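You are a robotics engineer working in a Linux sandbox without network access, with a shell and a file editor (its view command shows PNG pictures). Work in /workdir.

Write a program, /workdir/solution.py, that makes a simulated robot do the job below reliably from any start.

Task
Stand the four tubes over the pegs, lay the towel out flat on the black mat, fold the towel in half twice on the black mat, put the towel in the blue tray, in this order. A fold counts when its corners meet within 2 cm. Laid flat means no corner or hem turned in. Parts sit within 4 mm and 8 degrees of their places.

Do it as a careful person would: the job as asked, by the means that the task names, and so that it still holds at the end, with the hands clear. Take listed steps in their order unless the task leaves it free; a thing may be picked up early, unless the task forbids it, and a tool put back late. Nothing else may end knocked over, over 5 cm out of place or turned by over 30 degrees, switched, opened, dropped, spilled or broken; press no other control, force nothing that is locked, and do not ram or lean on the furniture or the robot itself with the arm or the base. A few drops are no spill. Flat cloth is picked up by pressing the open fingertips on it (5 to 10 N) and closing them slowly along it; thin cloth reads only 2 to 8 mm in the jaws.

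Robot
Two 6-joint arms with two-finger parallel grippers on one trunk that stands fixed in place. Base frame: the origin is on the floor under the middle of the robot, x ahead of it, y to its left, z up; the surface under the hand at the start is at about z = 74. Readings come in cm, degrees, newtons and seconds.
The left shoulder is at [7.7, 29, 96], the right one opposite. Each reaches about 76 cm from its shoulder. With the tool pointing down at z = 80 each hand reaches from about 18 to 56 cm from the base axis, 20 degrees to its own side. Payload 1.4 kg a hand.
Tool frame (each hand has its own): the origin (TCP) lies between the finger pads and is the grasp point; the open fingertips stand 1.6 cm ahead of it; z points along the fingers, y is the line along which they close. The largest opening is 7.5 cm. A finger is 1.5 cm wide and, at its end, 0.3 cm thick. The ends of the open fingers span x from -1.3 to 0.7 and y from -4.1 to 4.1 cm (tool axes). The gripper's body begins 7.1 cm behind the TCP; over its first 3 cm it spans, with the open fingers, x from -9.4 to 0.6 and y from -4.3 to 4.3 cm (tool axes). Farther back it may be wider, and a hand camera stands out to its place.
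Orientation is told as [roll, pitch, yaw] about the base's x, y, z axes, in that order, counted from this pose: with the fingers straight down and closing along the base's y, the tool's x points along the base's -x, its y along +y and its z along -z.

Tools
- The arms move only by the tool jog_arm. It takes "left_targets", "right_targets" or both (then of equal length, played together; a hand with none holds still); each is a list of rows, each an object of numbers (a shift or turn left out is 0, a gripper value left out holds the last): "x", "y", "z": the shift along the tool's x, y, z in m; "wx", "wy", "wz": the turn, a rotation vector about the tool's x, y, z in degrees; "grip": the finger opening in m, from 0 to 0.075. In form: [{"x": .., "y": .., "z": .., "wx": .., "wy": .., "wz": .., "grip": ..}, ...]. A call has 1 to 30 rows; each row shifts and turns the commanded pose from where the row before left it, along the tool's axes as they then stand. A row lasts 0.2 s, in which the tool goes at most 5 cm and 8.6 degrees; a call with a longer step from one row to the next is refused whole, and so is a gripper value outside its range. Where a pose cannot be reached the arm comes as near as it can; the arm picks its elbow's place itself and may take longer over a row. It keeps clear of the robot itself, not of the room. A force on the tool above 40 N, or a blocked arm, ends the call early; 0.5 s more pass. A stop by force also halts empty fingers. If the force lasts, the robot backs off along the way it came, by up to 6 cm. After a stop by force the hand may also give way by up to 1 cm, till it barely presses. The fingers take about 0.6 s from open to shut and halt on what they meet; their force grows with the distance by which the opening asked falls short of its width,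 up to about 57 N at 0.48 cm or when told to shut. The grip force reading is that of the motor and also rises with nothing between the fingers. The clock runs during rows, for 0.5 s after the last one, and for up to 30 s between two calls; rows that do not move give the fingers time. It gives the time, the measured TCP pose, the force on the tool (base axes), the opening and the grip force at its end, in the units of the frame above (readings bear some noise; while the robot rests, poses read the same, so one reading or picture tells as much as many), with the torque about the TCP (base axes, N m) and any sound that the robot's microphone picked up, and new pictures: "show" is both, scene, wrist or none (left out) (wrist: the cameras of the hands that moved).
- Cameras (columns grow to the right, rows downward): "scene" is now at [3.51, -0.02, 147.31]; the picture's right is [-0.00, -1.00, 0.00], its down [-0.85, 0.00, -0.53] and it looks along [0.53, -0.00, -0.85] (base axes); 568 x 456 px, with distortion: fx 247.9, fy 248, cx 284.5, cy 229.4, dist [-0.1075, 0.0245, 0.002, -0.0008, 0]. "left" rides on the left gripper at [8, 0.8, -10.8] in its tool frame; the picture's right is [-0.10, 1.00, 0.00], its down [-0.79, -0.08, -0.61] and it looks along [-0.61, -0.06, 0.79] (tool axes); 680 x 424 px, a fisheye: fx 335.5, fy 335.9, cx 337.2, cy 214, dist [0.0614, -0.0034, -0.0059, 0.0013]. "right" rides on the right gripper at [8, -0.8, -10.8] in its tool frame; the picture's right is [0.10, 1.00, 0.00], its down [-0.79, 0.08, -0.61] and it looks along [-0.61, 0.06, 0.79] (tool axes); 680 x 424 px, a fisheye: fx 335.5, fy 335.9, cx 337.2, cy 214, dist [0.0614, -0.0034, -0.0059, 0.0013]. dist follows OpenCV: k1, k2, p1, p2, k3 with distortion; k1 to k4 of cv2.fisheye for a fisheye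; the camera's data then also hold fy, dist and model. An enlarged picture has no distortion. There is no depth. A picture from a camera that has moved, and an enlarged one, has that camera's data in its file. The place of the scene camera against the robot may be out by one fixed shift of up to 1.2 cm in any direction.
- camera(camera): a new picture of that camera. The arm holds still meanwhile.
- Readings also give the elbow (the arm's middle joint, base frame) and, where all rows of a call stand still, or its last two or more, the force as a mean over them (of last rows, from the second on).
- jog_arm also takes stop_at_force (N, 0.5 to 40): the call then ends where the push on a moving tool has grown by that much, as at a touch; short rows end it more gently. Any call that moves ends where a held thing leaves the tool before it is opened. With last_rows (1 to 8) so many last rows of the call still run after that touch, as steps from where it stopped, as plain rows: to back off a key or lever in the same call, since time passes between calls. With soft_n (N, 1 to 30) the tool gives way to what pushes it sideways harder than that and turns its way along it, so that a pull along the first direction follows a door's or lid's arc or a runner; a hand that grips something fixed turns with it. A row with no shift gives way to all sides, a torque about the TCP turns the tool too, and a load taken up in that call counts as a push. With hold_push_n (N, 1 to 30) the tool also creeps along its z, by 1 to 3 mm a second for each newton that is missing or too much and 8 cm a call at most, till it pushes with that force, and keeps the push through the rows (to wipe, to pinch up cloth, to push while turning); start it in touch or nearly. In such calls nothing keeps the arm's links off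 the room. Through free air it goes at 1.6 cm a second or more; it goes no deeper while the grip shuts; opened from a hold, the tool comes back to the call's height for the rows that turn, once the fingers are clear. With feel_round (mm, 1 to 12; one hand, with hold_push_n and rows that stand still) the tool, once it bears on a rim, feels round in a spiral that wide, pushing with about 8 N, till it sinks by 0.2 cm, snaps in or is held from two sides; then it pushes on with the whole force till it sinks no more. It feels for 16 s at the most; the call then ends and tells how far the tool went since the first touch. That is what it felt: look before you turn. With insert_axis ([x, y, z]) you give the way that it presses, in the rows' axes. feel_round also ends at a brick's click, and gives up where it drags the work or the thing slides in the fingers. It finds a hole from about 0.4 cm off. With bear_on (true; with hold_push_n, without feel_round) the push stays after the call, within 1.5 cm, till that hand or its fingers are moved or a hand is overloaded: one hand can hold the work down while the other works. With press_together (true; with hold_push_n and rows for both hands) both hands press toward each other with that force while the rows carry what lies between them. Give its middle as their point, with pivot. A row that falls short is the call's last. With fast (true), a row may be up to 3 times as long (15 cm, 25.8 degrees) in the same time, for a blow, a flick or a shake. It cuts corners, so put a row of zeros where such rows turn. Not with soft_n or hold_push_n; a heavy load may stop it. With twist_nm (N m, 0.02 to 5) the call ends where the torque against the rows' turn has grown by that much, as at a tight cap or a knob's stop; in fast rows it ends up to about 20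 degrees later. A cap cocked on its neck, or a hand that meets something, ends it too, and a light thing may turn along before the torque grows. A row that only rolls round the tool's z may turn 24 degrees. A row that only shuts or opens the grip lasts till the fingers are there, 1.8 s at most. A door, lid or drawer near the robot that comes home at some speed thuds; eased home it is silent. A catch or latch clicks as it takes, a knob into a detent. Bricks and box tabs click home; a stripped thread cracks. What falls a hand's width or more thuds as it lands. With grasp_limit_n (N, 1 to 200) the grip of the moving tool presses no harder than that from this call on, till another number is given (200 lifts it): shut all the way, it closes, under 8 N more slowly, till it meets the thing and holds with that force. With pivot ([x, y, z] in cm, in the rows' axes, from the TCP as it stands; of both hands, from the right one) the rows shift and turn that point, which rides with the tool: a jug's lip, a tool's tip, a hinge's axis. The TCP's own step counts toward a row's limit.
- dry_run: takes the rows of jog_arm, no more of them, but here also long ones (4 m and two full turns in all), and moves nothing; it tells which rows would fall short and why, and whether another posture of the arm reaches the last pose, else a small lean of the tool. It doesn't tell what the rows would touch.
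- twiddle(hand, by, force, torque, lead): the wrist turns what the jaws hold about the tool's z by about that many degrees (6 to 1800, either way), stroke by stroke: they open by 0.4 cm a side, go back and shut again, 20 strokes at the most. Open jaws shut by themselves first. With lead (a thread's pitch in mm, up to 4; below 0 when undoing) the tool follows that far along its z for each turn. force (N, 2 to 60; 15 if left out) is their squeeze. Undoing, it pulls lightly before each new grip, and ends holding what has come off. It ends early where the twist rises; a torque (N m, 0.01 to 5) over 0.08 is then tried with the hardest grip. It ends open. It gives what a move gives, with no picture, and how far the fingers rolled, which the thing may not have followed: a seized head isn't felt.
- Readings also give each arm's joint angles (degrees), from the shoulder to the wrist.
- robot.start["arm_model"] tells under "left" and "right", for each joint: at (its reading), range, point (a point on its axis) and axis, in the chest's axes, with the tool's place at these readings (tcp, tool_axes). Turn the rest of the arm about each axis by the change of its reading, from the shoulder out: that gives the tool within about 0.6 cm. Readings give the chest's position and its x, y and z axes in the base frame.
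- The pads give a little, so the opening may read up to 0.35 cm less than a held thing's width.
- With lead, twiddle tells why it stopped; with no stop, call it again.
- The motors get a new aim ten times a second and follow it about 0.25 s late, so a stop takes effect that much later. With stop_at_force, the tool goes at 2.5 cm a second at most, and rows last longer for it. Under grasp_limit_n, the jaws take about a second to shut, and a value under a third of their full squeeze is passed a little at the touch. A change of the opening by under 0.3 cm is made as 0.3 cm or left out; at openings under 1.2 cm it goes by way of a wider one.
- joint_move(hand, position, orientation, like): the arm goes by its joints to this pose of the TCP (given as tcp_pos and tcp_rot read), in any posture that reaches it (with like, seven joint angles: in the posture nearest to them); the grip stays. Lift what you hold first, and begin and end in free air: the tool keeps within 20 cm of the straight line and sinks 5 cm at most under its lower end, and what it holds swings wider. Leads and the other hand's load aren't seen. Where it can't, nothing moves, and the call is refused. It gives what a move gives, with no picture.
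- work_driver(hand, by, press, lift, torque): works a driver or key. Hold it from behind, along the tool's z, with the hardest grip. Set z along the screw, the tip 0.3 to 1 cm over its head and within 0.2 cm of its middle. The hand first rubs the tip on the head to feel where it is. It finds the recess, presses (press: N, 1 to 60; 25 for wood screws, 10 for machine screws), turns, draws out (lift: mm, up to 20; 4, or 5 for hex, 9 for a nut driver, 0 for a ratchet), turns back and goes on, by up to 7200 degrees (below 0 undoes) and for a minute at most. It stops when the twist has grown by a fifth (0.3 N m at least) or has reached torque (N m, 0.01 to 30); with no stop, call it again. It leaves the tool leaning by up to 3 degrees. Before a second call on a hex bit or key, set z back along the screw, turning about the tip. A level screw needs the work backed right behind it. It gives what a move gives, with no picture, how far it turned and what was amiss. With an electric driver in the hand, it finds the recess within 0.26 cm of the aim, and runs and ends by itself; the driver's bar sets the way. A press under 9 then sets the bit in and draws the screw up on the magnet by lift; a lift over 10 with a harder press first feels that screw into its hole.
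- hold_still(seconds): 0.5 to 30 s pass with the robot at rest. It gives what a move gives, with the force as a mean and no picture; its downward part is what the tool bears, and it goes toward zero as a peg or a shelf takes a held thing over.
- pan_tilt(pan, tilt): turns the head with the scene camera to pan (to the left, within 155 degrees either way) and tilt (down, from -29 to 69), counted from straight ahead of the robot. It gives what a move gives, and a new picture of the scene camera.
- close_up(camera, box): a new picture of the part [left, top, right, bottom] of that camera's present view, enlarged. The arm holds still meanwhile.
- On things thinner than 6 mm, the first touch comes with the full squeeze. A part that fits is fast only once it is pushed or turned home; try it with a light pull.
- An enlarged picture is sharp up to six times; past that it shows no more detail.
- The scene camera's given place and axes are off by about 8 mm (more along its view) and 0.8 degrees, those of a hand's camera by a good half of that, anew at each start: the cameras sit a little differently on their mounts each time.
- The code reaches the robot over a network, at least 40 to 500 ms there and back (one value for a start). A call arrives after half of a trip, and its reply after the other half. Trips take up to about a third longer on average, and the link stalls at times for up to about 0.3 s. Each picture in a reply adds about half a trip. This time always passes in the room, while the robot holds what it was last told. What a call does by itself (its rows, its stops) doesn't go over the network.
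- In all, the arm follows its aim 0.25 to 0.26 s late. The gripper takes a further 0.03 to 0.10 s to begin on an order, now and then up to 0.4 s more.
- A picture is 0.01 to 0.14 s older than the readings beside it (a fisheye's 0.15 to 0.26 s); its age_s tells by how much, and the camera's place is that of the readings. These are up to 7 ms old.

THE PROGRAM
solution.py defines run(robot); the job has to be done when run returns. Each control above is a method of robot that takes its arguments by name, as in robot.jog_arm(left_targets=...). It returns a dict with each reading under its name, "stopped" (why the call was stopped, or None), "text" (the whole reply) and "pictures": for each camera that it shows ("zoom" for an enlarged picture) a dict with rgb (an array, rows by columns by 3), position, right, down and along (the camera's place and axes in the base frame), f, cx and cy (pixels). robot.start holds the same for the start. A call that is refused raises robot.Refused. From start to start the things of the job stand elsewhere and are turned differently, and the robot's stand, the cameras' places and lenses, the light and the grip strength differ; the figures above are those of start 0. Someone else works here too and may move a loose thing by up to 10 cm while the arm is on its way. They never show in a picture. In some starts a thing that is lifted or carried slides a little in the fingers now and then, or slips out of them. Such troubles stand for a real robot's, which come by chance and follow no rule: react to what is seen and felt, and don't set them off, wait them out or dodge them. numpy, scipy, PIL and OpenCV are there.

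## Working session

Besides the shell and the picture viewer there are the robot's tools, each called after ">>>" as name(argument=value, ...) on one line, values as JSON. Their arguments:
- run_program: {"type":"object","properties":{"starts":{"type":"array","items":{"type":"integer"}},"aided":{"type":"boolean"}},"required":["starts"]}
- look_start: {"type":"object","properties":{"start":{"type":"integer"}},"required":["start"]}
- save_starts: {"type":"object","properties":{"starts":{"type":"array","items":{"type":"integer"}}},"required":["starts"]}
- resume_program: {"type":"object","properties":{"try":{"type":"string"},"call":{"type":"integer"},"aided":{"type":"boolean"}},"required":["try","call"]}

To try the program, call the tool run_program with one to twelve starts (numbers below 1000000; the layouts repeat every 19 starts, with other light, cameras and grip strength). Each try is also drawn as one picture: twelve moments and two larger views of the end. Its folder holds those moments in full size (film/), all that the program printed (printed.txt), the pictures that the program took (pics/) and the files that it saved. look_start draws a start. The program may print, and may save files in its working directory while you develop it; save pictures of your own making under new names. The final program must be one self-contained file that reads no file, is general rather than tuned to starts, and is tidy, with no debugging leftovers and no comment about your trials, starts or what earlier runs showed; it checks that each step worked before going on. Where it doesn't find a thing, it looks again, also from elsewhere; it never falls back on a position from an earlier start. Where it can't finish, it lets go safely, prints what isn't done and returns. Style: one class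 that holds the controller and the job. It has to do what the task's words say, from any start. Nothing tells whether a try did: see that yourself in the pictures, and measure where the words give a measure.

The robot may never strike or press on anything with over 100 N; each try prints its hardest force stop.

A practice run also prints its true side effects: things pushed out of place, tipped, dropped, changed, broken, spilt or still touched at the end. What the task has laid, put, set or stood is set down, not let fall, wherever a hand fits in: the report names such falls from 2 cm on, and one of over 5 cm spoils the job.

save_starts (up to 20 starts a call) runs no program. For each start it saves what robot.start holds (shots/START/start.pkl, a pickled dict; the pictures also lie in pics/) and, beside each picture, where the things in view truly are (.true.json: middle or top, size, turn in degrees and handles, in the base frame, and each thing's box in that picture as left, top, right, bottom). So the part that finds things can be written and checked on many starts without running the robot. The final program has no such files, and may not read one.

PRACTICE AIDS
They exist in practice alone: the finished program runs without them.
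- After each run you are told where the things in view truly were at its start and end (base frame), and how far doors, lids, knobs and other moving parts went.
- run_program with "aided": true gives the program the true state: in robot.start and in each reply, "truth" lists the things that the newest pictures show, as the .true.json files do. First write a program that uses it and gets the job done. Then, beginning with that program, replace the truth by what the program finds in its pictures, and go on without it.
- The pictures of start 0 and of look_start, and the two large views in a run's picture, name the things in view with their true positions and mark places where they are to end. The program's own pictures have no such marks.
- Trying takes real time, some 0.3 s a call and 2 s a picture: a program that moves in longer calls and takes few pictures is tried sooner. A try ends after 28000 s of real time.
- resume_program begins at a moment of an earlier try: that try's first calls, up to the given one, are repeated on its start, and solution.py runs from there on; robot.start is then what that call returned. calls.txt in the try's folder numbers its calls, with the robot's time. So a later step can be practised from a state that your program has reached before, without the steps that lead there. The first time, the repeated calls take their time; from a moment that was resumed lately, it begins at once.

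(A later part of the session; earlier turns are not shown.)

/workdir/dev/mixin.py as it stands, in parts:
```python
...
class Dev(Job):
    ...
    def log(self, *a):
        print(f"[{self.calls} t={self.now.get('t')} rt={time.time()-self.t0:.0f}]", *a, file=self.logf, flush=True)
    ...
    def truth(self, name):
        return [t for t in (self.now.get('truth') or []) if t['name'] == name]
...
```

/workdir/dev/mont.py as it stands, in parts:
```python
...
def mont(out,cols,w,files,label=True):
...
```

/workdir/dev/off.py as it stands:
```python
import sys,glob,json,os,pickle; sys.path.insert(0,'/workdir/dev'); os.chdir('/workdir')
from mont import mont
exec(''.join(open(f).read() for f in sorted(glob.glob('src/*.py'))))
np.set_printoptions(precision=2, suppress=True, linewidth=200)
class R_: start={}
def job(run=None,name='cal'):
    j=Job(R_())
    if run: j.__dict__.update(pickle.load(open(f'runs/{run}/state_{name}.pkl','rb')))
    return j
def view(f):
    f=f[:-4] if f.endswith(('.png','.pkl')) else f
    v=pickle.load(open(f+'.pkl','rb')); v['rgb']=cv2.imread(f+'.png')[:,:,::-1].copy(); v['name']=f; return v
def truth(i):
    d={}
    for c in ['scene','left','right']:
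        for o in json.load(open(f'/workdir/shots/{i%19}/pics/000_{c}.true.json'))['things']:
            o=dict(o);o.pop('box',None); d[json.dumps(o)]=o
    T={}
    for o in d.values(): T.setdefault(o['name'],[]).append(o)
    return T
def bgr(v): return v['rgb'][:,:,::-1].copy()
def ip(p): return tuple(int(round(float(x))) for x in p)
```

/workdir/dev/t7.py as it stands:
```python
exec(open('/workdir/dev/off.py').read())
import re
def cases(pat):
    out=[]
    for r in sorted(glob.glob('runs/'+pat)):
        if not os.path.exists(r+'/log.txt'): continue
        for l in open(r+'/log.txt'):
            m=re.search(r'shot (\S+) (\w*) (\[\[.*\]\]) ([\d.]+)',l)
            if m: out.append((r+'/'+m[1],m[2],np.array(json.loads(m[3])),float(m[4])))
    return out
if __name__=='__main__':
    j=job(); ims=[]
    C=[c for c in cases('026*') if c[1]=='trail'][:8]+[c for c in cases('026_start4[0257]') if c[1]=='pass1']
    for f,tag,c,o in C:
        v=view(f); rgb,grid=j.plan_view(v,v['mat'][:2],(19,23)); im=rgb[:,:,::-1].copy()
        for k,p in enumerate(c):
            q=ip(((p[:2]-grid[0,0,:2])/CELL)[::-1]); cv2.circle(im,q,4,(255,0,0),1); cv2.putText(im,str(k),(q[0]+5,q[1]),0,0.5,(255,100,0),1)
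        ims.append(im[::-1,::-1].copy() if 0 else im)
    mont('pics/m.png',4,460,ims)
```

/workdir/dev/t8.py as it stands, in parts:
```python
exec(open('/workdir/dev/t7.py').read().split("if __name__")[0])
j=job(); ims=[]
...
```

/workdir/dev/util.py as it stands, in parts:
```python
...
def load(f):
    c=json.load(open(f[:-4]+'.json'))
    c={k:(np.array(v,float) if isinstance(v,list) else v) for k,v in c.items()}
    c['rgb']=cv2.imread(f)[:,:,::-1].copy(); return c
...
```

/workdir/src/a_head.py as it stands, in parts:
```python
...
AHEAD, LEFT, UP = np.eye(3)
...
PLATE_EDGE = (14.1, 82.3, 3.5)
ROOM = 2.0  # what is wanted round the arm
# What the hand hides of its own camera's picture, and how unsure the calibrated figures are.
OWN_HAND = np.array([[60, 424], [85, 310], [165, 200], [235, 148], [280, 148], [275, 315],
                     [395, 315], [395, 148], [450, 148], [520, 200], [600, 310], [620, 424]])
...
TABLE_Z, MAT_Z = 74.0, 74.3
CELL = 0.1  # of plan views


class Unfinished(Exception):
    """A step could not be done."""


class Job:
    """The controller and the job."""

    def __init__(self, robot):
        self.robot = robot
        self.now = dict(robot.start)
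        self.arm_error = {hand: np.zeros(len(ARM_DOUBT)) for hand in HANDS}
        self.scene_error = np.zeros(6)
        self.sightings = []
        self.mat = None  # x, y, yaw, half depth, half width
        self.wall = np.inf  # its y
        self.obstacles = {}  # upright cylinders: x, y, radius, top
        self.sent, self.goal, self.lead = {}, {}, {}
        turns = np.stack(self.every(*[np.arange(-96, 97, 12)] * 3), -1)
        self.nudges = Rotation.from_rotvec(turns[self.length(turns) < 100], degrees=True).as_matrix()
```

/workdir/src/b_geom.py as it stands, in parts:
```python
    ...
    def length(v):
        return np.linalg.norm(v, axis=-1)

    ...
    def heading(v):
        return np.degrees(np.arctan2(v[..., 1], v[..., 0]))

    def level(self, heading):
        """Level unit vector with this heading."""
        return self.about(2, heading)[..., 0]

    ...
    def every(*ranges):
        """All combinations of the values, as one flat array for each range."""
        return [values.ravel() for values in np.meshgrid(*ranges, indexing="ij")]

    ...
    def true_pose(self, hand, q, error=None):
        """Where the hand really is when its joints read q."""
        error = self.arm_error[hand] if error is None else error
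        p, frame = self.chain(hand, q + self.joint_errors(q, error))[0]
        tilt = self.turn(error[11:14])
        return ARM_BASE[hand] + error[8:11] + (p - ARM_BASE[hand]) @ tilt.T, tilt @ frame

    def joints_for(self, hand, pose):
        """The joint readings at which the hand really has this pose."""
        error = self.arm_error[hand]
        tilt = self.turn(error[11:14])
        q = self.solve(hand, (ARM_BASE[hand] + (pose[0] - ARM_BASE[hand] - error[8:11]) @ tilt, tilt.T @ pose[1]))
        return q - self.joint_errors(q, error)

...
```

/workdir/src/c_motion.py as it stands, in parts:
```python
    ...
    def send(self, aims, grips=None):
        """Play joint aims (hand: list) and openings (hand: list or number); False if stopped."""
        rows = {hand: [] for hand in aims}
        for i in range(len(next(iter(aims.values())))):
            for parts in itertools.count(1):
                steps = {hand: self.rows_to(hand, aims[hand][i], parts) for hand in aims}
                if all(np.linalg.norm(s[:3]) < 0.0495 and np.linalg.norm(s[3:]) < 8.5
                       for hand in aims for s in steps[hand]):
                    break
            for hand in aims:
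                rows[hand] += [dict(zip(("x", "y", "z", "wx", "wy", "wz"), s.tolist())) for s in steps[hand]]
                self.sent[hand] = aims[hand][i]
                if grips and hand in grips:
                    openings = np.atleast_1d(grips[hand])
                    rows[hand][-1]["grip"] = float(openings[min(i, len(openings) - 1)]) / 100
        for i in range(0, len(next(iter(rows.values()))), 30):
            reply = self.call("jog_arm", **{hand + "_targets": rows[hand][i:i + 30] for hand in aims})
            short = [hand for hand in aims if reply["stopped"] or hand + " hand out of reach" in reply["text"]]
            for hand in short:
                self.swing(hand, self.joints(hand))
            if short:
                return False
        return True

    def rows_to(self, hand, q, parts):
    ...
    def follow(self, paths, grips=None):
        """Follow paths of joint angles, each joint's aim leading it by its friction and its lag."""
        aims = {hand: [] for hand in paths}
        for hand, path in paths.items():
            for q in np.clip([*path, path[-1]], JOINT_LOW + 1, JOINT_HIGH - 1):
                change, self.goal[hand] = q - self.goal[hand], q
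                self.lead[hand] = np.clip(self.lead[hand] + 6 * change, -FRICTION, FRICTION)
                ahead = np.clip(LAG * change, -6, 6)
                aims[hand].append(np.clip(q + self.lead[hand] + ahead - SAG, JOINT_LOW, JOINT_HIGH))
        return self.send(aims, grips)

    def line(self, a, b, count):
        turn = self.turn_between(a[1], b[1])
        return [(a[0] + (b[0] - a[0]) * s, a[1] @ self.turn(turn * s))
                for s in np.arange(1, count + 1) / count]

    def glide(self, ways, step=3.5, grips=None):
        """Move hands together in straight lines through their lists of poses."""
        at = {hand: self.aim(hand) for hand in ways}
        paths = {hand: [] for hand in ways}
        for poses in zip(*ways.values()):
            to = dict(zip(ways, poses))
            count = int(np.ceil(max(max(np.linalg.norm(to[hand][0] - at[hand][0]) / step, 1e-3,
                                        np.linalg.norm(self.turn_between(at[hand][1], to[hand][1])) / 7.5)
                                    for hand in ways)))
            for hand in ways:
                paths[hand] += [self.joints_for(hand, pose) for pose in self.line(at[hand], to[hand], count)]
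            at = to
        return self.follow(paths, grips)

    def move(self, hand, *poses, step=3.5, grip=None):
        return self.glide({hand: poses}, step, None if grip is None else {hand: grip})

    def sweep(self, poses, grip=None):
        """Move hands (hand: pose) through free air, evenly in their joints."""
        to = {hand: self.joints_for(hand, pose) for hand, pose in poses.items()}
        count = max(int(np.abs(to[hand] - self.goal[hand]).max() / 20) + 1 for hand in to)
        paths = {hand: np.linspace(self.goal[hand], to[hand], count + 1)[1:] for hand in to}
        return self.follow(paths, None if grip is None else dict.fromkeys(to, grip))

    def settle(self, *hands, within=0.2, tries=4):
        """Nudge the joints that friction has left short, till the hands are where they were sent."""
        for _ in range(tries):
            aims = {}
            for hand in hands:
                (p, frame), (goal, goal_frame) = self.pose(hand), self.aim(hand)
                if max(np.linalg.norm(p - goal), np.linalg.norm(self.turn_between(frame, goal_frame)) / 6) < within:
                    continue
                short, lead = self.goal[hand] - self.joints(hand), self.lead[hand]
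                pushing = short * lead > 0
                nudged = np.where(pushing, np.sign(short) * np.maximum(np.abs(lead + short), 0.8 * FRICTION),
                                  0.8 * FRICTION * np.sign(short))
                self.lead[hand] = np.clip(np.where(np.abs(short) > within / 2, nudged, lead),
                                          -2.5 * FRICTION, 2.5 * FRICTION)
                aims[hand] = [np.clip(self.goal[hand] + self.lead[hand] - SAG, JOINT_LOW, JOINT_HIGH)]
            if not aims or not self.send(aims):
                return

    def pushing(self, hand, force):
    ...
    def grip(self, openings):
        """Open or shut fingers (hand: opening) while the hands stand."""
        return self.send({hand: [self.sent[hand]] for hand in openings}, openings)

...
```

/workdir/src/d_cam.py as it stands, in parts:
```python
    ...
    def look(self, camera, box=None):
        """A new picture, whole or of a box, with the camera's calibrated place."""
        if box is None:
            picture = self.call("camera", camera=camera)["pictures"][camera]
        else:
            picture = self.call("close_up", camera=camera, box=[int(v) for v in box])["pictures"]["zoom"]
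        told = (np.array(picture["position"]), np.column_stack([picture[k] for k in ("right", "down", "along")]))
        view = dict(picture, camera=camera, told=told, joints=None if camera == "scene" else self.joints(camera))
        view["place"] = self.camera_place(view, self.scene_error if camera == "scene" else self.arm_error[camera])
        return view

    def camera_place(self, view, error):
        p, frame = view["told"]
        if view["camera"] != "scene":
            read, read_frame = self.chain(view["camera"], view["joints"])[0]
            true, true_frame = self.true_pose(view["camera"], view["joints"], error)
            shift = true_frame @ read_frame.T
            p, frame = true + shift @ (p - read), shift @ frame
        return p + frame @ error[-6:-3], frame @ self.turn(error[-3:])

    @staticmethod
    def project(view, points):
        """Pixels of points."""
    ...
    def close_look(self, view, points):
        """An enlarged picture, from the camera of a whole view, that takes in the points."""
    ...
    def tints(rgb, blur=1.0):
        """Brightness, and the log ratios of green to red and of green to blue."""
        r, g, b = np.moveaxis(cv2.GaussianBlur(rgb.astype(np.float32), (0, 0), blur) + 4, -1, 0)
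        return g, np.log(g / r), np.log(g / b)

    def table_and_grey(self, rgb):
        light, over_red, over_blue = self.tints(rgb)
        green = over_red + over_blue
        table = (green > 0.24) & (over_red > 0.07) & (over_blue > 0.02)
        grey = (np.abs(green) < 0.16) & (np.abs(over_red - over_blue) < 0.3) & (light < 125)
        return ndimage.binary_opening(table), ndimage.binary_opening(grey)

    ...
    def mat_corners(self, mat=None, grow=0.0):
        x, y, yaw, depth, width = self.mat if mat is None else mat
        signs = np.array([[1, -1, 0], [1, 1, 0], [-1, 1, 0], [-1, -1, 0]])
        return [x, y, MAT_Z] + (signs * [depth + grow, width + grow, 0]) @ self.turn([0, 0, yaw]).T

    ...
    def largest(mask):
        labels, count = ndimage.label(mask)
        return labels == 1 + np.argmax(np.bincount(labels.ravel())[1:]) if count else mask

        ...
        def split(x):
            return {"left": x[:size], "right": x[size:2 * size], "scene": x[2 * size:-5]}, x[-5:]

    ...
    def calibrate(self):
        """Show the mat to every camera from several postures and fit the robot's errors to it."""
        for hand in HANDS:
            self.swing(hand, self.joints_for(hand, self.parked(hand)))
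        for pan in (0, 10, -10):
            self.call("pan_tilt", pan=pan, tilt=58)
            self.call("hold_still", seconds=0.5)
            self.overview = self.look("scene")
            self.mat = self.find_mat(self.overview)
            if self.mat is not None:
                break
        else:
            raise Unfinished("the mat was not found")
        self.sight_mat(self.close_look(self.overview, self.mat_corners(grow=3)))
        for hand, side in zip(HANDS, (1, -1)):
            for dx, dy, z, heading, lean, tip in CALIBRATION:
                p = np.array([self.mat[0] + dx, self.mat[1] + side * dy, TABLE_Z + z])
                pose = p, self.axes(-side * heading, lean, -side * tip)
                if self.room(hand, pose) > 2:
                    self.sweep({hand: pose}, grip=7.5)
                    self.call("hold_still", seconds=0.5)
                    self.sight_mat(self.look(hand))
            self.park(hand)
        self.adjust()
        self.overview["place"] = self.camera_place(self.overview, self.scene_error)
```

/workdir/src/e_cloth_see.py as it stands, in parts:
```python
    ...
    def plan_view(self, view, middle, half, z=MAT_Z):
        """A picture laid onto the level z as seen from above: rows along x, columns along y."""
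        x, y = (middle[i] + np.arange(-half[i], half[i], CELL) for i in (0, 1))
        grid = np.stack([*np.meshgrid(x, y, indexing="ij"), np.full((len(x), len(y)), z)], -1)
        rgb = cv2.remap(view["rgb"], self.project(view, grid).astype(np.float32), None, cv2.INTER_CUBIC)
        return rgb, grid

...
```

```bash
cd /workdir; cat > dev/t11.py <<'EOF'
exec(open('/workdir/dev/t7.py').read().split("if __name__")[0])
j=job(); ims=[]
C=[c for c in cases('026_start4[0257]') if c[1] in('trail','onefold','pass1','pass2')]
for f,tag,c,o in C[:12]:
    v=view(f); rgb,grid=j.plan_view(v,v['mat'][:2],(20,23)); im=rgb[:,:,::-1].copy()
    for k,p in enumerate(c):
        q=ip(((p[:2]-grid[0,0,:2])/CELL)[::-1]); cv2.circle(im,q,4,(255,0,0),1)
    im=im[::-1,::-1].copy(); cv2.putText(im,f'{f[9:16]} {tag} {o}',(3,14),0,0.5,(0,255,255),1)
    ims.append(im)
print(v['rgb'].shape)
mont('pics/m.png',4,460,ims)
EOF
python3 dev/t11.py
```

```text
(453, 568, 3)
```

View /workdir/pics/m.png

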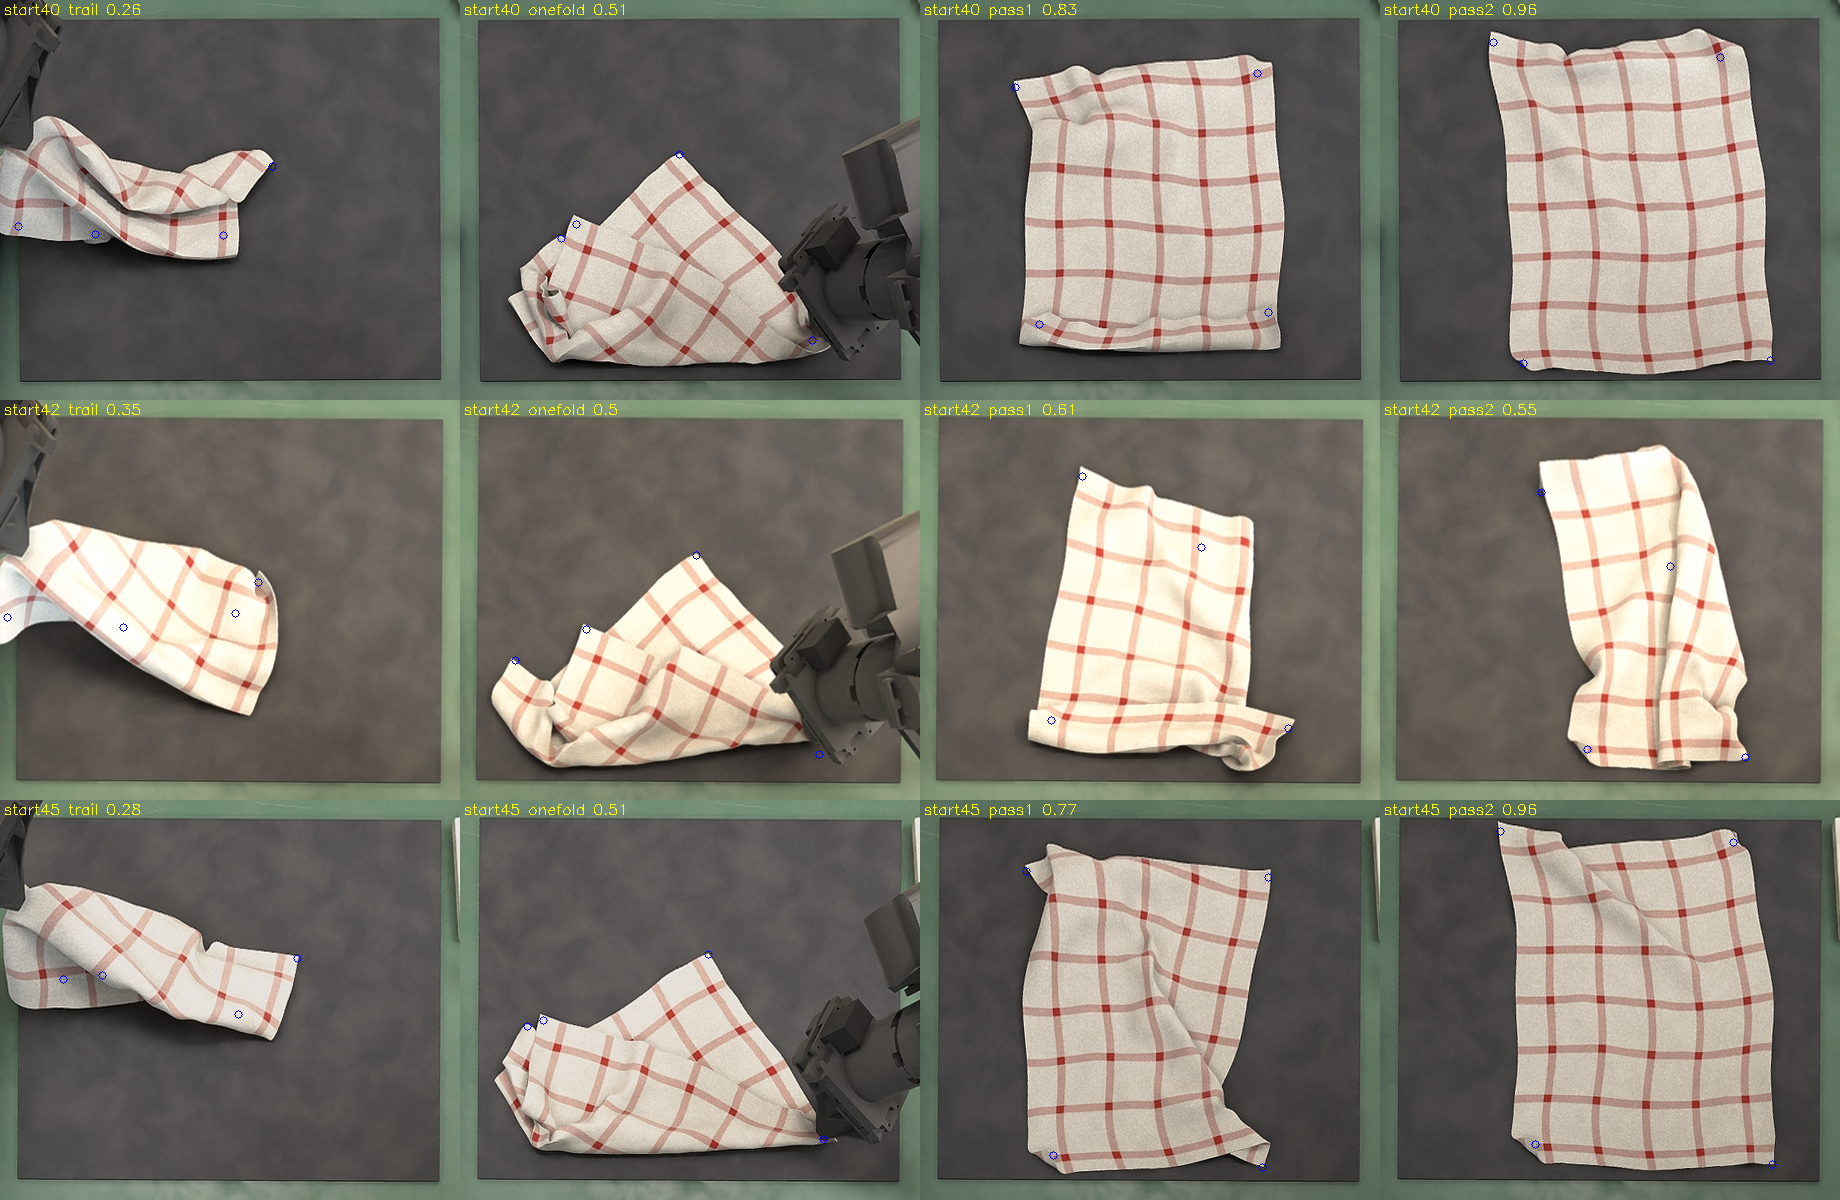

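```bash
cd /workdir; cat > dev/t12.py <<'EOF'
exec(open('/workdir/dev/t7.py').read().split("if __name__")[0])
j=job()
# colour statistics: plate / fingers / mat / table
for r in sorted(glob.glob('runs/026*'))+sorted(glob.glob('runs/022*')):
    v=view(sorted(glob.glob(r+'/v/*_scene.png'))[0]); s=int(r.split('start')[1]); T=np.array(truth(s)['black mat'][0]['top'])
    def med(v,pts):
        px=j.project(v,pts).round().astype(int); h,w=v['rgb'].shape[:2]; px=px[(px>=0).all(1)&(px<[w,h]).all(1)]
        c=np.median(v['rgb'][px[:,1],px[:,0]],0)+4; return np.r_[c[1],np.log(c[1]/c[0]),np.log(c[1]/c[2])]
    g=lambda x,y,z: np.stack(j.every(x,y,[z]),-1)
    out=[med(v,g(np.arange(8,14),np.arange(-15,15),86)), med(v,g(np.arange(-10,10),np.arange(-10,10),0)+T), med(v,g(np.arange(20,26),np.arange(-10,10),0)+T)]
    w=view(sorted(glob.glob(r+'/v/*_right.png'))[2]); m=np.zeros((424,680),np.uint8); cv2.fillPoly(m,[OWN_HAND],1); m=cv2.erode(m,np.ones((31,31)))
    c=np.median(w['rgb'][m>0],0)+4; out+=[np.r_[c[1],np.log(c[1]/c[0]),np.log(c[1]/c[2])], med(w,g(np.arange(-10,10),np.arange(-10,10),0)+T)]
    print(s,*out)
EOF
python3 dev/t12.py
```

```text
40 [59.   -0.03  0.02] [59.   -0.03  0.  ] [97.    0.22  0.17] [46.   -0.04  0.04] [49.   -0.04  0.02]
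41 [53.   -0.09  0.08] [54.   -0.07  0.06] [92.    0.15  0.22] [53.   -0.07  0.06] [55.   -0.07  0.06]
42 [70.   -0.07  0.09] [75.   -0.08  0.08] [125.     0.17   0.24] [55.  -0.2  0.2] [62.   -0.15  0.12]
43 [65.   -0.16  0.1 ] [61.   -0.15  0.07] [107.     0.1    0.24] [50.   -0.04  0.04] [60.   -0.03  0.03]
44 [61.   -0.05  0.09] [67.   -0.06  0.05] [110.     0.2    0.23] [50.    0.    0.04] [58.    0.    0.02]
45 [76.   -0.05  0.03] [74.   -0.04  0.01] [120.     0.22   0.19] [72.   -0.05  0.07] [79.   -0.05  0.07]
46 [64.   -0.02  0.03] [61.    0.    0.02] [104.     0.24   0.18] [59.   -0.02  0.05] [59.   -0.03  0.02]
47 [64.   -0.05  0.  ] [67.   -0.01  0.  ] [110.     0.22   0.17] [48.    0.02  0.  ] [48.    0.02  0.  ]
48 [65.   -0.02  0.03] [66.   -0.02  0.02] [110.     0.22   0.19] [60.   -0.03  0.03] [63.   -0.03  0.03]
49 [72.   -0.01  0.  ] [71.   -0.02 -0.01] [125.     0.23   0.16] [63.    0.   -0.03] [71.   -0.03 -0.03]
50 [74.   -0.07  0.08] [74.   -0.07  0.07] [125.     0.17   0.24] [49.   -0.13  0.11] [54.   -0.12  0.12]
51 [47.    0.    0.02] [51.    0.02  0.  ] [86.    0.26  0.18] [49.   -0.04  0.04] [51.   -0.04  0.02]
40 [59.   -0.03  0.02] [59.   -0.03  0.  ] [98.    0.23  0.18] [45.   -0.06  0.02] [49.   -0.04  0.02]
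41 [53.   -0.09  0.08] [54.   -0.07  0.06] [92.    0.15  0.22] [53.   -0.07  0.06] [55.   -0.09  0.06]
42 [70.   -0.07  0.09] [75.   -0.08  0.08] [125.     0.17   0.24] [55.  -0.2  0.2] [62.   -0.15  0.12]
43 [65.   -0.16  0.1 ] [61.   -0.15  0.07] [107.     0.1    0.24] [50.   -0.04  0.04] [60.   -0.03  0.02]
44 [61.   -0.05  0.09] [67.   -0.06  0.05] [110.     0.2    0.23] [49.    0.    0.02] [57.    0.    0.02]
45 [76.   -0.05  0.03] [74.   -0.04  0.01] [120.     0.22   0.19] [72.   -0.05  0.07] [79.   -0.05  0.07]
46 [64.   -0.02  0.03] [61.    0.    0.02] [104.     0.24   0.18] [59.   -0.02  0.05] [59.   -0.03  0.02]
47 [64.   -0.05  0.  ] [67.   -0.01  0.  ] [110.     0.22   0.17] [48.    0.02  0.  ] [48.    0.01 -0.02]
```

```bash
cd /workdir; python3 - <<'EOF'
s=open('src/d_cam.py').read()
s=s.replace('''        view["place"] = self.camera_place(view, self.scene_error if camera == "scene" else self.arm_error[camera])
        return view
''','''        view["place"] = self.camera_place(view, self.scene_error if camera == "scene" else self.arm_error[camera])
        if camera not in self.gains:
            self.gains[camera] = GREY / self.own_grey(view)
        view["rgb"] = (picture["rgb"] * self.gains[camera]).astype(np.float32)
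        return view

    def own_grey(self, view):
        """The colour that the robot's own dark grey, its plate or its fingers, has in a whole picture."""
        part = np.zeros(view["rgb"].shape[:2], np.uint8)
        cv2.fillPoly(part, [self.project(view, PLATE_TOP).astype(int) if view["camera"] == "scene" else OWN_HAND], 1)
        return np.median(view["rgb"][ndimage.binary_erosion(part, iterations=8)], axis=0)
''')
s=s.replace("cv2.GaussianBlur(rgb.astype(np.float32), (0, 0), blur) + 4","cv2.GaussianBlur(np.maximum(rgb, 0), (0, 0), blur) + 4")
s=s.replace('''        table = (green > 0.24) & (over_red > 0.07) & (over_blue > 0.02)
        grey = (np.abs(green) < 0.16) & (np.abs(over_red - over_blue) < 0.3) & (light < 125)''','''        table = (green > 0.24) & (over_red > 0.1) & (over_blue > 0.02)
        grey = (np.abs(green) < 0.16) & (np.abs(over_red - over_blue) < 0.3) & (light < 2.1 * GREY)''')
open('src/d_cam.py','w').write(s)
s=open('src/a_head.py').read()
s=s.replace('''ROOM = 2.0''','''PLATE_TOP = np.array([[15, 15, 86], [15, -15, 86], [7, -15, 86], [7, 15, 86]])
ROOM = 2.0''')
s=s.replace('''CELL = 0.1  # of plan views
''','''CELL = 0.1  # of plan views
GREY = 60.0  # pictures are balanced so that the robot's own dark grey has this value
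TOWEL = (32.5, 24.5)  # length and width
HEMS = np.array([1.4, 2.6])  # from a corner to the nearest red crossing, along the long and the short edge
''')
s=s.replace('''        self.sightings = []
''','''        self.gains = {}
        self.sightings = []
''')
open('src/a_head.py','w').write(s)
EOF
cat > src/e_cloth_see.py <<'EOF'
    # ------------------------------------------------------------ seeing the towel

    def plan_view(self, view, middle, half, z=MAT_Z):
        """A picture laid onto the level z as seen from above: rows along x, columns along y."""
        x, y = (middle[i] + np.arange(-half[i], half[i], CELL) for i in (0, 1))
        grid = np.stack([*np.meshgrid(x, y, indexing="ij"), np.full((len(x), len(y)), z)], -1)
        rgb = cv2.remap(view["rgb"], self.project(view, grid).astype(np.float32), None, cv2.INTER_CUBIC)
        return rgb, grid

    def cloth(self, rgb):
        """Where a picture shows the towel's white or red, and how red it is."""
        light, over_red, over_blue = self.tints(rgb, 0.8)
        pale = (light > 1.9 * GREY) & (over_red + over_blue < 0.22) & (over_blue > -0.2) & (over_red < 0.12)
        red = (over_red < -0.15) & (over_blue < 0.25) & (light * np.exp(-over_red) > 1.5 * GREY)
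        cloth = ndimage.binary_fill_holes(ndimage.binary_closing(ndimage.binary_opening(pale | red), iterations=2))
        white = np.percentile(-over_red[cloth], 30) if cloth.any() else 0
        return cloth, np.where(cloth, -over_red - white, 0)

    @staticmethod
    def sample(plan, image, points):
        """The values that an image of a plan view has at points."""
        cells = (np.asarray(points)[..., :2] - plan["grid"][0, 0, :2]) / CELL
        return ndimage.map_coordinates(image, np.moveaxis(cells, -1, 0), order=1, output=float)

    def towel_plan(self, view):
        """The towel on the mat as seen from above."""
        rgb, grid = self.plan_view(view, self.mat[:2], self.mat[3:] + 4, MAT_Z + 0.3)
        cloth, red = self.cloth(rgb)
        cloth = self.largest(cloth)
        inside = CELL * (ndimage.distance_transform_edt(cloth) - ndimage.distance_transform_edt(~cloth))
        return dict(rgb=rgb, grid=grid, cloth=cloth, red=red * cloth, inside=inside)

    def crossings(self, plan):
        """The crossings of the red stripes: each one's point and the headings of its two stripes."""
        red = ndimage.gaussian_filter(plan["red"], 0.15 / CELL)
        peaks = (red == ndimage.maximum_filter(red, round(1.5 / CELL))) & (red > 0.45)
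        headings = np.arange(0, 180, 3)
        arms = np.r_[-1.5:-0.6:0.2, 0.7:1.6:0.2][:, None, None] * self.level(headings)
        square = np.abs(np.abs(headings[:, None] - headings) - 90)
        found = []
        for point in plan["grid"][peaks]:
            stripe = np.minimum(self.sample(plan, plan["red"], point + arms), 0.3).mean(0)
            pair = np.argmax(np.where(square < 35, stripe[:, None] + stripe - 2e-5 * square ** 2, -1))
            found.append((point, headings[list(divmod(pair, len(headings)))]))
        return found

    def corners(self, plan):
        """The towel's corners that lie open on the mat, told from the ends of folds by their crossings.

        Each has its tip, the directions of its long and short edge, a doubt, and how much of it is missing.
        """
        steps = np.arange(0, 5, 0.05)
        found = []
        for point, headings in self.crossings(plan):
            for signs, order in itertools.product(itertools.product((1, -1), repeat=2), (1, -1)):
                edges = (self.level(headings) * np.array(signs)[:, None])[::order]
                outside = self.sample(plan, plan["inside"], point - steps[:, None, None] * edges) < 0
                hems = np.where(outside.any(0), steps[outside.argmax(0)], 9)
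                tip = point - hems @ edges
                beside = [tip + along * edges[i] - 0.8 * edges[1 - i] for i in (0, 1) for along in (0, 1.5, 3, 4.5)]
                doubt = (self.length((hems - HEMS) / (0.5, 0.6)) + abs(edges[0] @ edges[1]) * 2
                         + 3 * np.mean(self.sample(plan, plan["inside"], beside) > 0))
                if doubt < 3:
                    found.append(dict(tip=tip, long=edges[0], short=edges[1], doubt=doubt,
                                      missing=-self.sample(plan, plan["inside"], [tip])[0]))
        found.sort(key=lambda corner: corner["doubt"])
        return [corner for i, corner in enumerate(found)
                if all(self.length(corner["tip"] - better["tip"]) > 2 for better in found[:i])]

EOF
python3 - <<'EOF'
s=open('/workdir/dev/off.py').read()
s=s.replace("v['name']=f; return v","""v['name']=f
    if 'gain' not in v:
        o=sorted(glob.glob(os.path.dirname(f)+'/*_'+v['camera']+'.png'))
        if o:
            w=pickle.load(open(o[0][:-4]+'.pkl','rb')); w['rgb']=cv2.imread(o[0])[:,:,::-1]; v['gain']=GREY/job().own_grey(w)
        else: v['gain']=GREY/np.median(v['rgb'][v['rgb'].max(-1)<110],0)
    v['rgb']=(v['rgb']*v['gain']).astype(np.float32); return v""")
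s=s.replace("def bgr(v): return v['rgb'][:,:,::-1].copy()","""def bgr(v): return np.clip(v['rgb'][:,:,::-1],0,255).astype(np.uint8).copy()
def draw_plan(plan,corners=(),true=None,text=''):
    im=bgr(plan)[::-1,::-1].copy(); H,W=im.shape[:2]; P=lambda p: ip((W-1-(p[1]-plan['grid'][0,0,1])/CELL,H-1-(p[0]-plan['grid'][0,0,0])/CELL))
    cv2.drawContours(im,cv2.findContours(plan['cloth'][::-1,::-1].astype(np.uint8),cv2.RETR_LIST,cv2.CHAIN_APPROX_NONE)[0],-1,(0,160,0),1)
    for p in ([] if true is None else true): cv2.circle(im,P(p),4,(255,0,0),1)
    for c in corners:
        cv2.line(im,P(c['tip']),P(c['tip']+5*c['long']),(0,255,255),2); cv2.line(im,P(c['tip']),P(c['tip']+2.5*c['short']),(255,255,0),2)
        cv2.putText(im,f"{c['doubt']:.1f}/{c['missing']:.1f}",tuple(np.add(P(c['tip']),(-30,-6)).tolist()),0,0.5,(255,0,255),1)
    cv2.putText(im,text,(3,14),0,0.5,(0,255,255),1); return im""")
open('/workdir/dev/off.py','w').write(s)
EOF
cat > dev/t11.py <<'EOF'
exec(open('/workdir/dev/t7.py').read().split("if __name__")[0])
j=job(); ims=[]
C=[c for c in cases(sys.argv[1]) if c[1] in sys.argv[2].split(',')]
for f,tag,c,o in C[:int(sys.argv[3])]:
    v=view(f); j.mat=v['mat']; plan=j.towel_plan(v)
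    ims.append(draw_plan(plan,j.corners(plan),c,f'{f[5:16]} {tag} {o}'))
mont('pics/m.png',5,380,ims)
EOF
time python3 dev/t11.py '026_start4[01257]' trail,onefold,pass1,pass2 20
```

```text
real	0m1.804s
user	0m1.868s
sys	0m0.138s
```

View /workdir/pics/m.png

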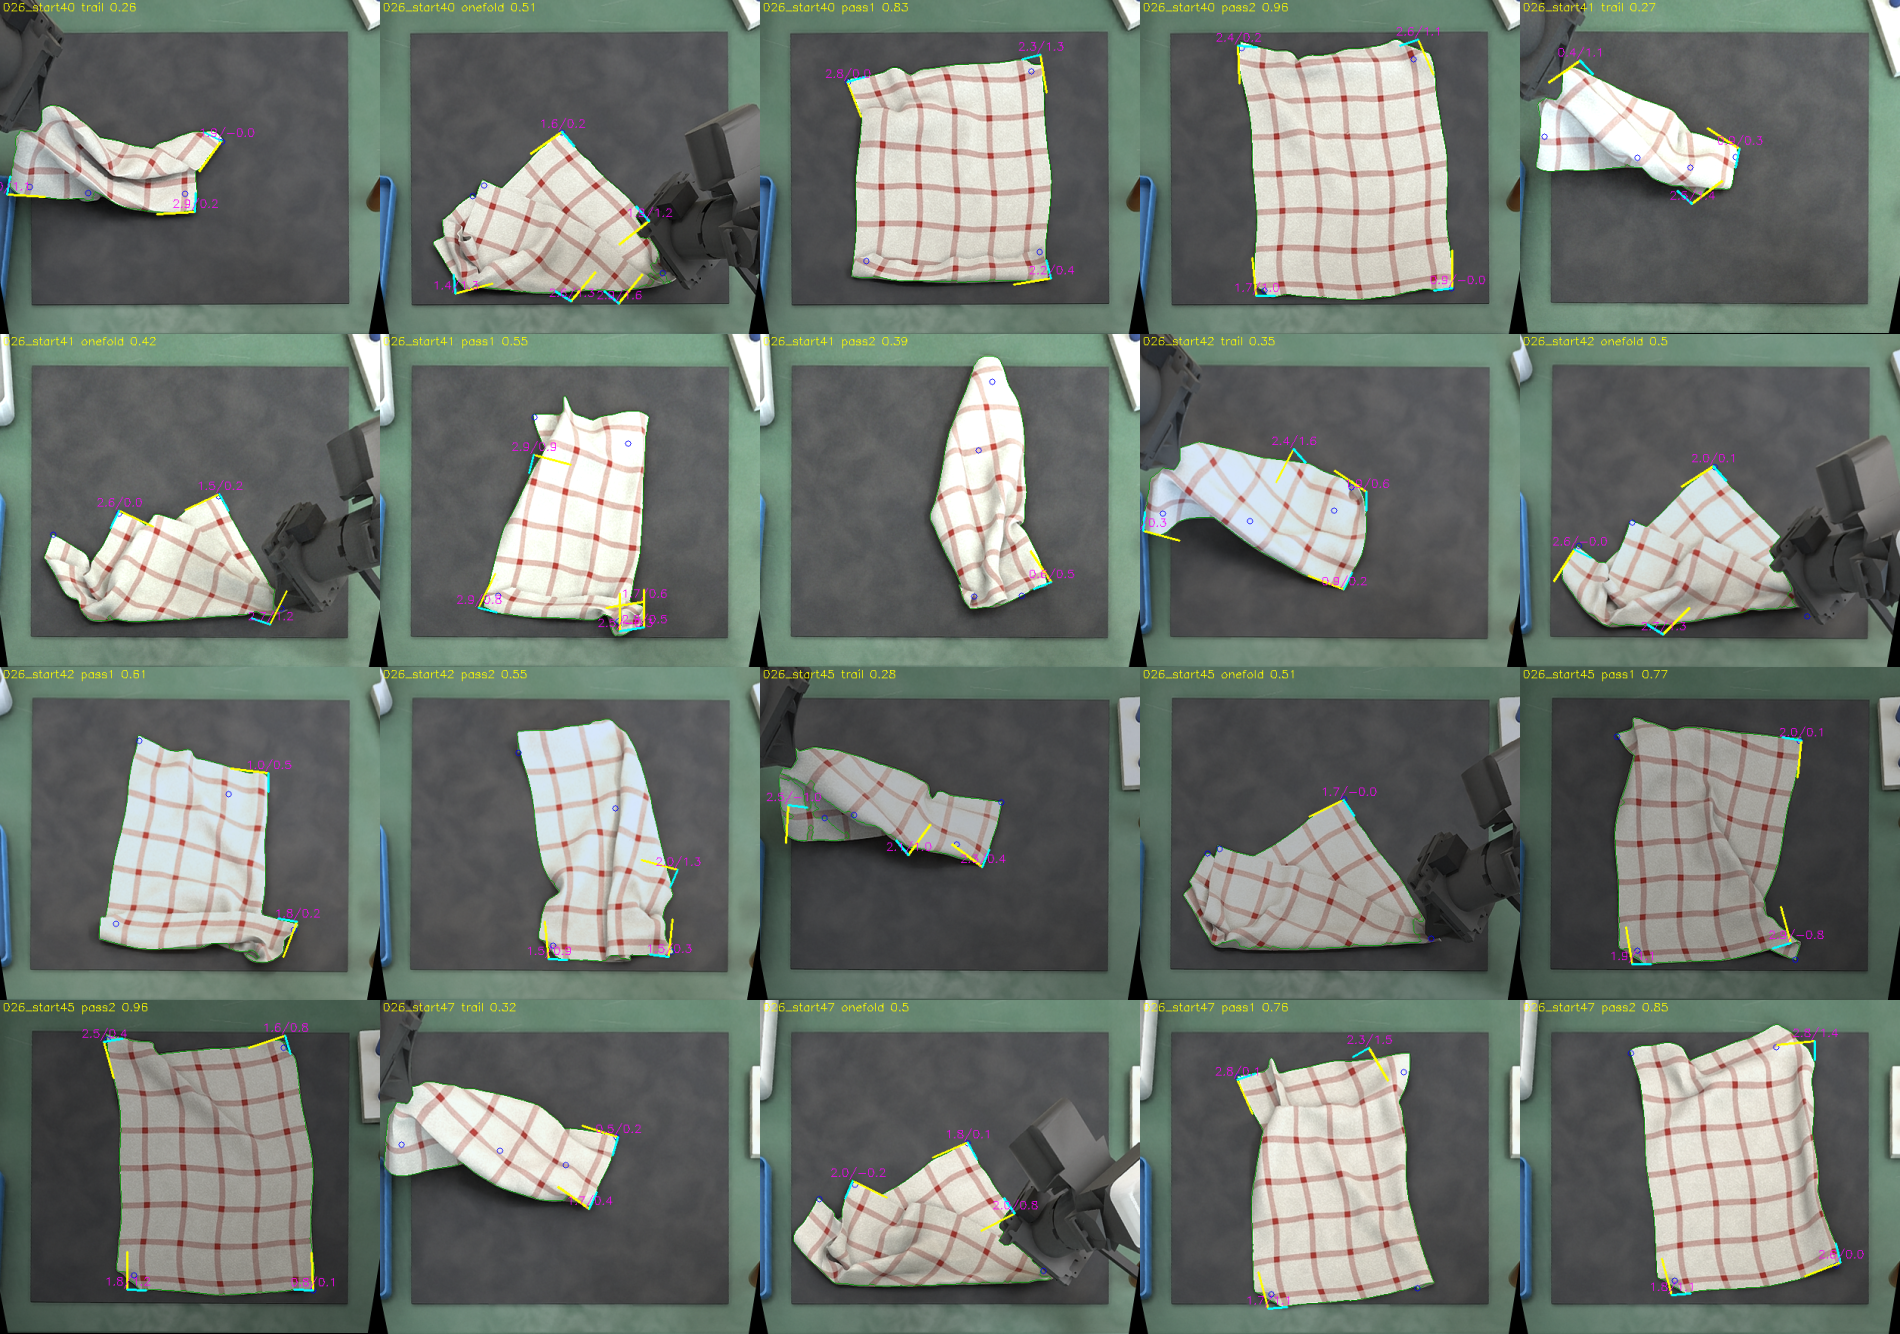

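```bash
cd /workdir; cat > dev/t13.py <<'EOF'
exec(open('/workdir/dev/t7.py').read().split("if __name__")[0])
j=job(); ims=[]
C=[c for c in cases('02[2-6]*') if c[3]>0.88]
print([(c[0],c[3]) for c in C])
seen=set()
for f,tag,c,o in sorted(C,key=lambda c:-c[3]):
    r=f.split('/')[1]
    if r in seen or len(ims)>=6: continue
    seen.add(r)
    v=view(f); j.mat=v['mat']; plan=j.towel_plan(v); im=draw_plan(plan,(),c,f'{f[5:16]} {tag} {o}'); H,W=im.shape[:2]
    for k,p in enumerate(c): cv2.putText(im,str(k),ip((W-1-(p[1]-plan['grid'][0,0,1])/CELL+6,H-1-(p[0]-plan['grid'][0,0,0])/CELL)),0,0.6,(255,100,0),2)
    ims.append(im)
mont('pics/m.png',3,620,ims)
EOF
python3 dev/t13.py; python3 -c "
import json
for i in (0,1,5):
    for o in json.load(open(f'/workdir/shots/{i}/pics/000_scene.true.json'))['things']:
        if o['name']=='towel': print(o)"
```

```text
[('runs/026_start40/v/0114_scene_z', 0.96), ('runs/026_start45/v/0120_scene_z', 0.96), ('runs/026_start49/v/0098_scene_z', 0.91)]
{'name': 'towel', 'centre': [62.6, 33.7, 75.9], 'corners': [[58.4, 24.4, 74.5], [71.7, 26.0, 74.5], [68.9, 42.9, 74.8], [54.9, 41.1, 74.9]], 'top_z': 78.7, 'own_corners': [[57.6, 38.6, 77.2], [58.4, 24.4, 74.5], [71.7, 26.0, 74.5], [68.9, 42.9, 74.8]], 'lies_open': 0.31, 'box': [168, 193, 200, 216]}
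{'name': 'towel', 'centre': [61.9, 27.5, 75.9], 'corners': [[57.3, 18.4, 74.5], [70.6, 19.3, 74.5], [68.7, 36.3, 74.8], [54.7, 35.3, 74.9]], 'top_z': 78.7, 'own_corners': [[57.2, 32.6, 77.2], [57.3, 18.4, 74.5], [70.6, 19.3, 74.5], [68.7, 36.3, 74.8]], 'lies_open': 0.31, 'box': [162, 171, 212, 210]}
{'name': 'towel', 'centre': [50.3, 35.4, 75.9], 'corners': [[57.9, 26.2, 74.5], [58.1, 43.3, 74.8], [44.1, 44.1, 74.9], [44.5, 27.0, 74.5]], 'top_z': 78.7, 'own_corners': [[46.2, 41.1, 77.2], [44.5, 27.0, 74.5], [57.9, 26.2, 74.5], [58.1, 43.3, 74.8]], 'lies_open': 0.31, 'box': [155, 186, 206, 224]}
```

View /workdir/pics/m.png

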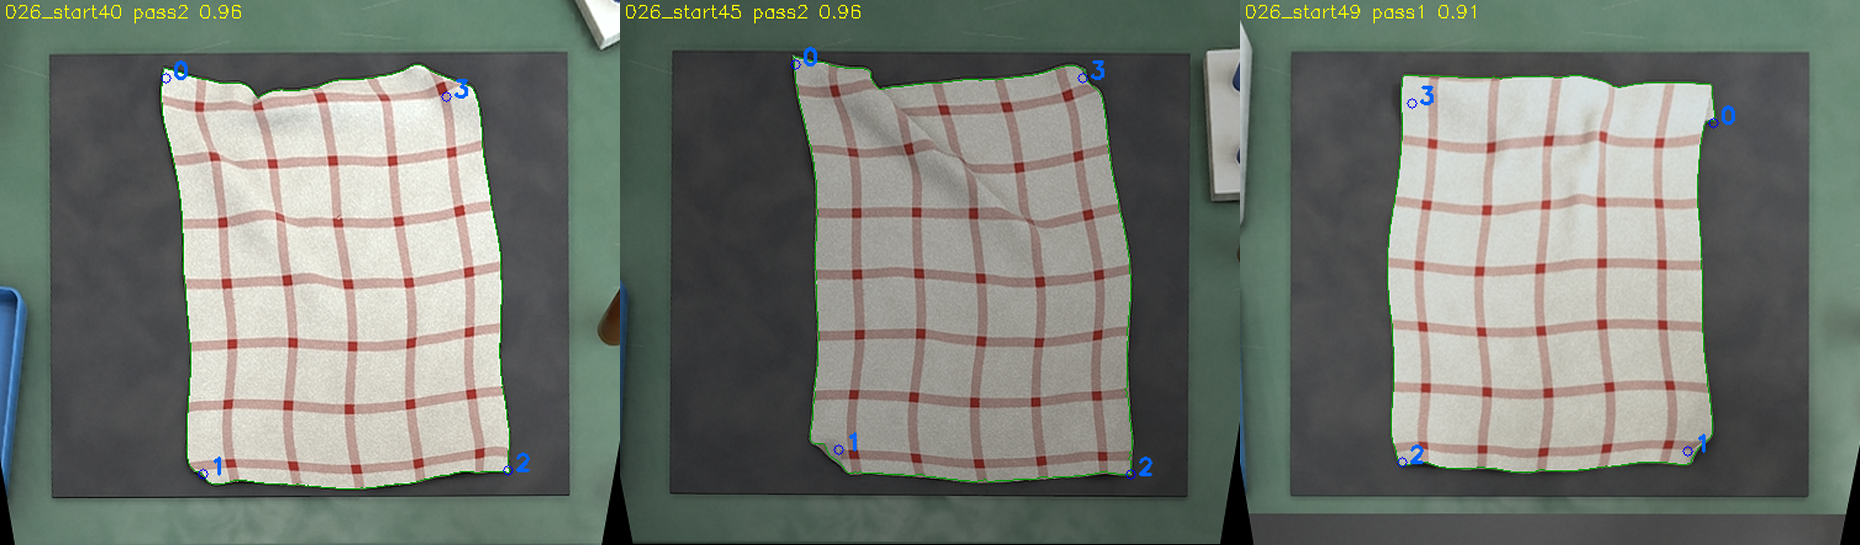

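```bash
cd /workdir; python3 - <<'EOF'
s=open('src/a_head.py').read()
s=s.replace('''HEMS = np.array([1.4, 2.6])  # from a corner to the nearest red crossing, along the long and the short edge
''','''HEM = (1.1, 3.6)  # how far the outermost red stripes may be from the towel's edges
PINCH_OPENING = 3.0
''')
s=s.replace('''class Job:''','''class Blocked(Unfinished):
    """A hand met something, or lost what it held."""


class Job:''')
s=s.replace('''        self.sent, self.goal, self.lead = {}, {}, {}
''','''        self.sent, self.goal, self.lead = {}, {}, {}
        self.tabs = {}  # how the cloth lies in each hand that holds it
''')
open('src/a_head.py','w').write(s)

s=open('src/e_cloth_see.py').read()
a=s.index('    def cloth(self'); b=s.index('    @staticmethod\n    def sample')
s=s[:a]+'''    def cloth(self, rgb, dark):
        """Where a picture in which the mat is that dark shows the towel's white or red, and how red it is."""
        light, over_red, over_blue = self.tints(rgb, 0.8)
        pale = (light > 1.8 * dark) & (over_red + over_blue < 0.22) & (over_blue > -0.2) & (over_red < 0.12)
        red = (over_red < -0.15) & (over_blue < 0.25) & (light * np.exp(-over_red) > 1.4 * dark)
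        cloth = ndimage.binary_fill_holes(ndimage.binary_closing(ndimage.binary_opening(pale | red), iterations=2))
        white = np.percentile(-over_red[cloth], 30) if cloth.any() else 0
        return cloth, np.where(cloth, -over_red - white, 0)

'''+s[b:]
s=s.replace('''        cloth, red = self.cloth(rgb)
''','''        cloth, red = self.cloth(rgb, np.percentile(rgb[50:-50, 50:-50, 1], 25) + 4)
''')
a=s.index('    def corners(self')
s=s[:a]+'''    def corners(self, plan):
        """The towel's corners that lie open on the mat, told from the ends of folds by their stripes.

        Each has its tip, the directions of its two edges, a doubt, and how much of the tip is missing.
        """
        steps = np.arange(0, 5, 0.05)
        found = []
        for point, headings in self.crossings(plan):
            for signs in itertools.product((1, -1), repeat=2):
                edges = self.level(headings) * np.array(signs)[:, None]
                outside = self.sample(plan, plan["inside"], point - steps[:, None, None] * edges) < 0
                hems = np.where(outside.any(0), steps[outside.argmax(0)], 9)
                tip = point - hems @ edges
                rim = self.sample(plan, plan["inside"], tip + np.arange(1, 6)[:, None, None] * edges)
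                missing = -self.sample(plan, plan["inside"], [tip])[0]
                doubt = (3 * np.abs(hems - np.clip(hems, *HEM)).sum() + 2 * max(3.6 - hems.sum(), 0)
                         + 2 * abs(edges[0] @ edges[1]) + 3 * np.minimum(np.abs(rim), 1).mean() + max(missing, 0))
                if doubt < 3:
                    found.append(dict(tip=tip, edges=edges[np.argsort(hems)], doubt=doubt, missing=missing, hems=np.sort(hems)))
        found.sort(key=lambda corner: corner["doubt"])
        return [corner for i, corner in enumerate(found)
                if all(self.length(corner["tip"] - better["tip"]) > 2 for better in found[:i])]

    def farthest(self, plan, direction):
        """The towel's farthest point in a direction, told like a corner."""
        points = plan["grid"][plan["cloth"]]
        tip = points[np.argmax(points @ direction)]
        inward = self.heading(points[self.length(points - tip) < 3.5].mean(0) - tip)
        return dict(tip=tip, edges=self.level(inward + np.array([45, -45])), doubt=4, missing=0)

    def see_towel(self):
        """A new look at the mat: its plan view, with the towel's open corners."""
        plan = self.towel_plan(self.close_look(self.overview, self.mat_corners(grow=4)))
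        return dict(plan, corners=self.corners(plan))

'''
open('src/e_cloth_see.py','w').write(s)

s=open('src/c_motion.py').read()
s=s.replace('''"""Play joint aims (hand: list) and openings (hand: list or number); False if stopped."""''','''"""Play joint aims (hand: list) and openings (hand: list or number)."""''')
s=s.replace('''            if short:
                return False
        return True
''','''            if short:
                raise Blocked(reply["stopped"] or "a pose was out of reach")
''')
s=s.replace("        return self.send(aims, grips)","        self.send(aims, grips)").replace("        return self.follow(","        self.follow(").replace("        return self.glide(","        self.glide(").replace("        return self.send({","        self.send({")
s=s.replace('''            if not aims or not self.send(aims):
                return
''','''            if not aims:
                return
            self.send(aims)
''')
a=s.index('    def sweep(self'); b=s.index('    def settle(')
s=s[:a]+'''    def sweep(self, poses, grip=None):
        """Move hands (hand: pose) through free air, evenly in their joints, in an arch if need be."""
        ends = {hand: np.array([self.goal[hand], self.joints_for(hand, pose)]) for hand, pose in poses.items()}
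        count = max(int(np.ptp(ends[hand], axis=0).max() / 15) + 2 for hand in ends)
        arch = np.sin(np.linspace(0, np.pi, count + 1))[:, None] * UP
        paths = {}
        for hand in ends:
            p, frame = self.true_pose(hand, np.linspace(*ends[hand], count + 1))
            ways = (p + np.arange(0, 13, 3)[:, None, None] * arch, frame)
            room = np.minimum(self.room(hand, (ways[0], np.broadcast_to(frame, (5, *frame.shape)))), ROOM)
            paths[hand] = self.joints_for(hand, (ways[0][np.argmax(room.sum(1).round(1))], frame))[1:]
        self.follow(paths, None if grip is None else dict.fromkeys(paths, grip))

'''+s[b:]
open('src/c_motion.py','w').write(s)
s=open('dev/off.py').read()
s=s.replace("c['long']","c['edges'][0]").replace("c['short']","c['edges'][1]")
open('dev/off.py','w').write(s)
s=open('src/d_cam.py').read()
s=s.replace('''                if self.room(hand, pose) > 2:''','''                if self.room(hand, pose) > 0.7:''')
open('src/d_cam.py','w').write(s)
EOF
python3 dev/t11.py '026_start4[01257]' trail,onefold,pass1,pass2 20
```

```text
(no output)
```

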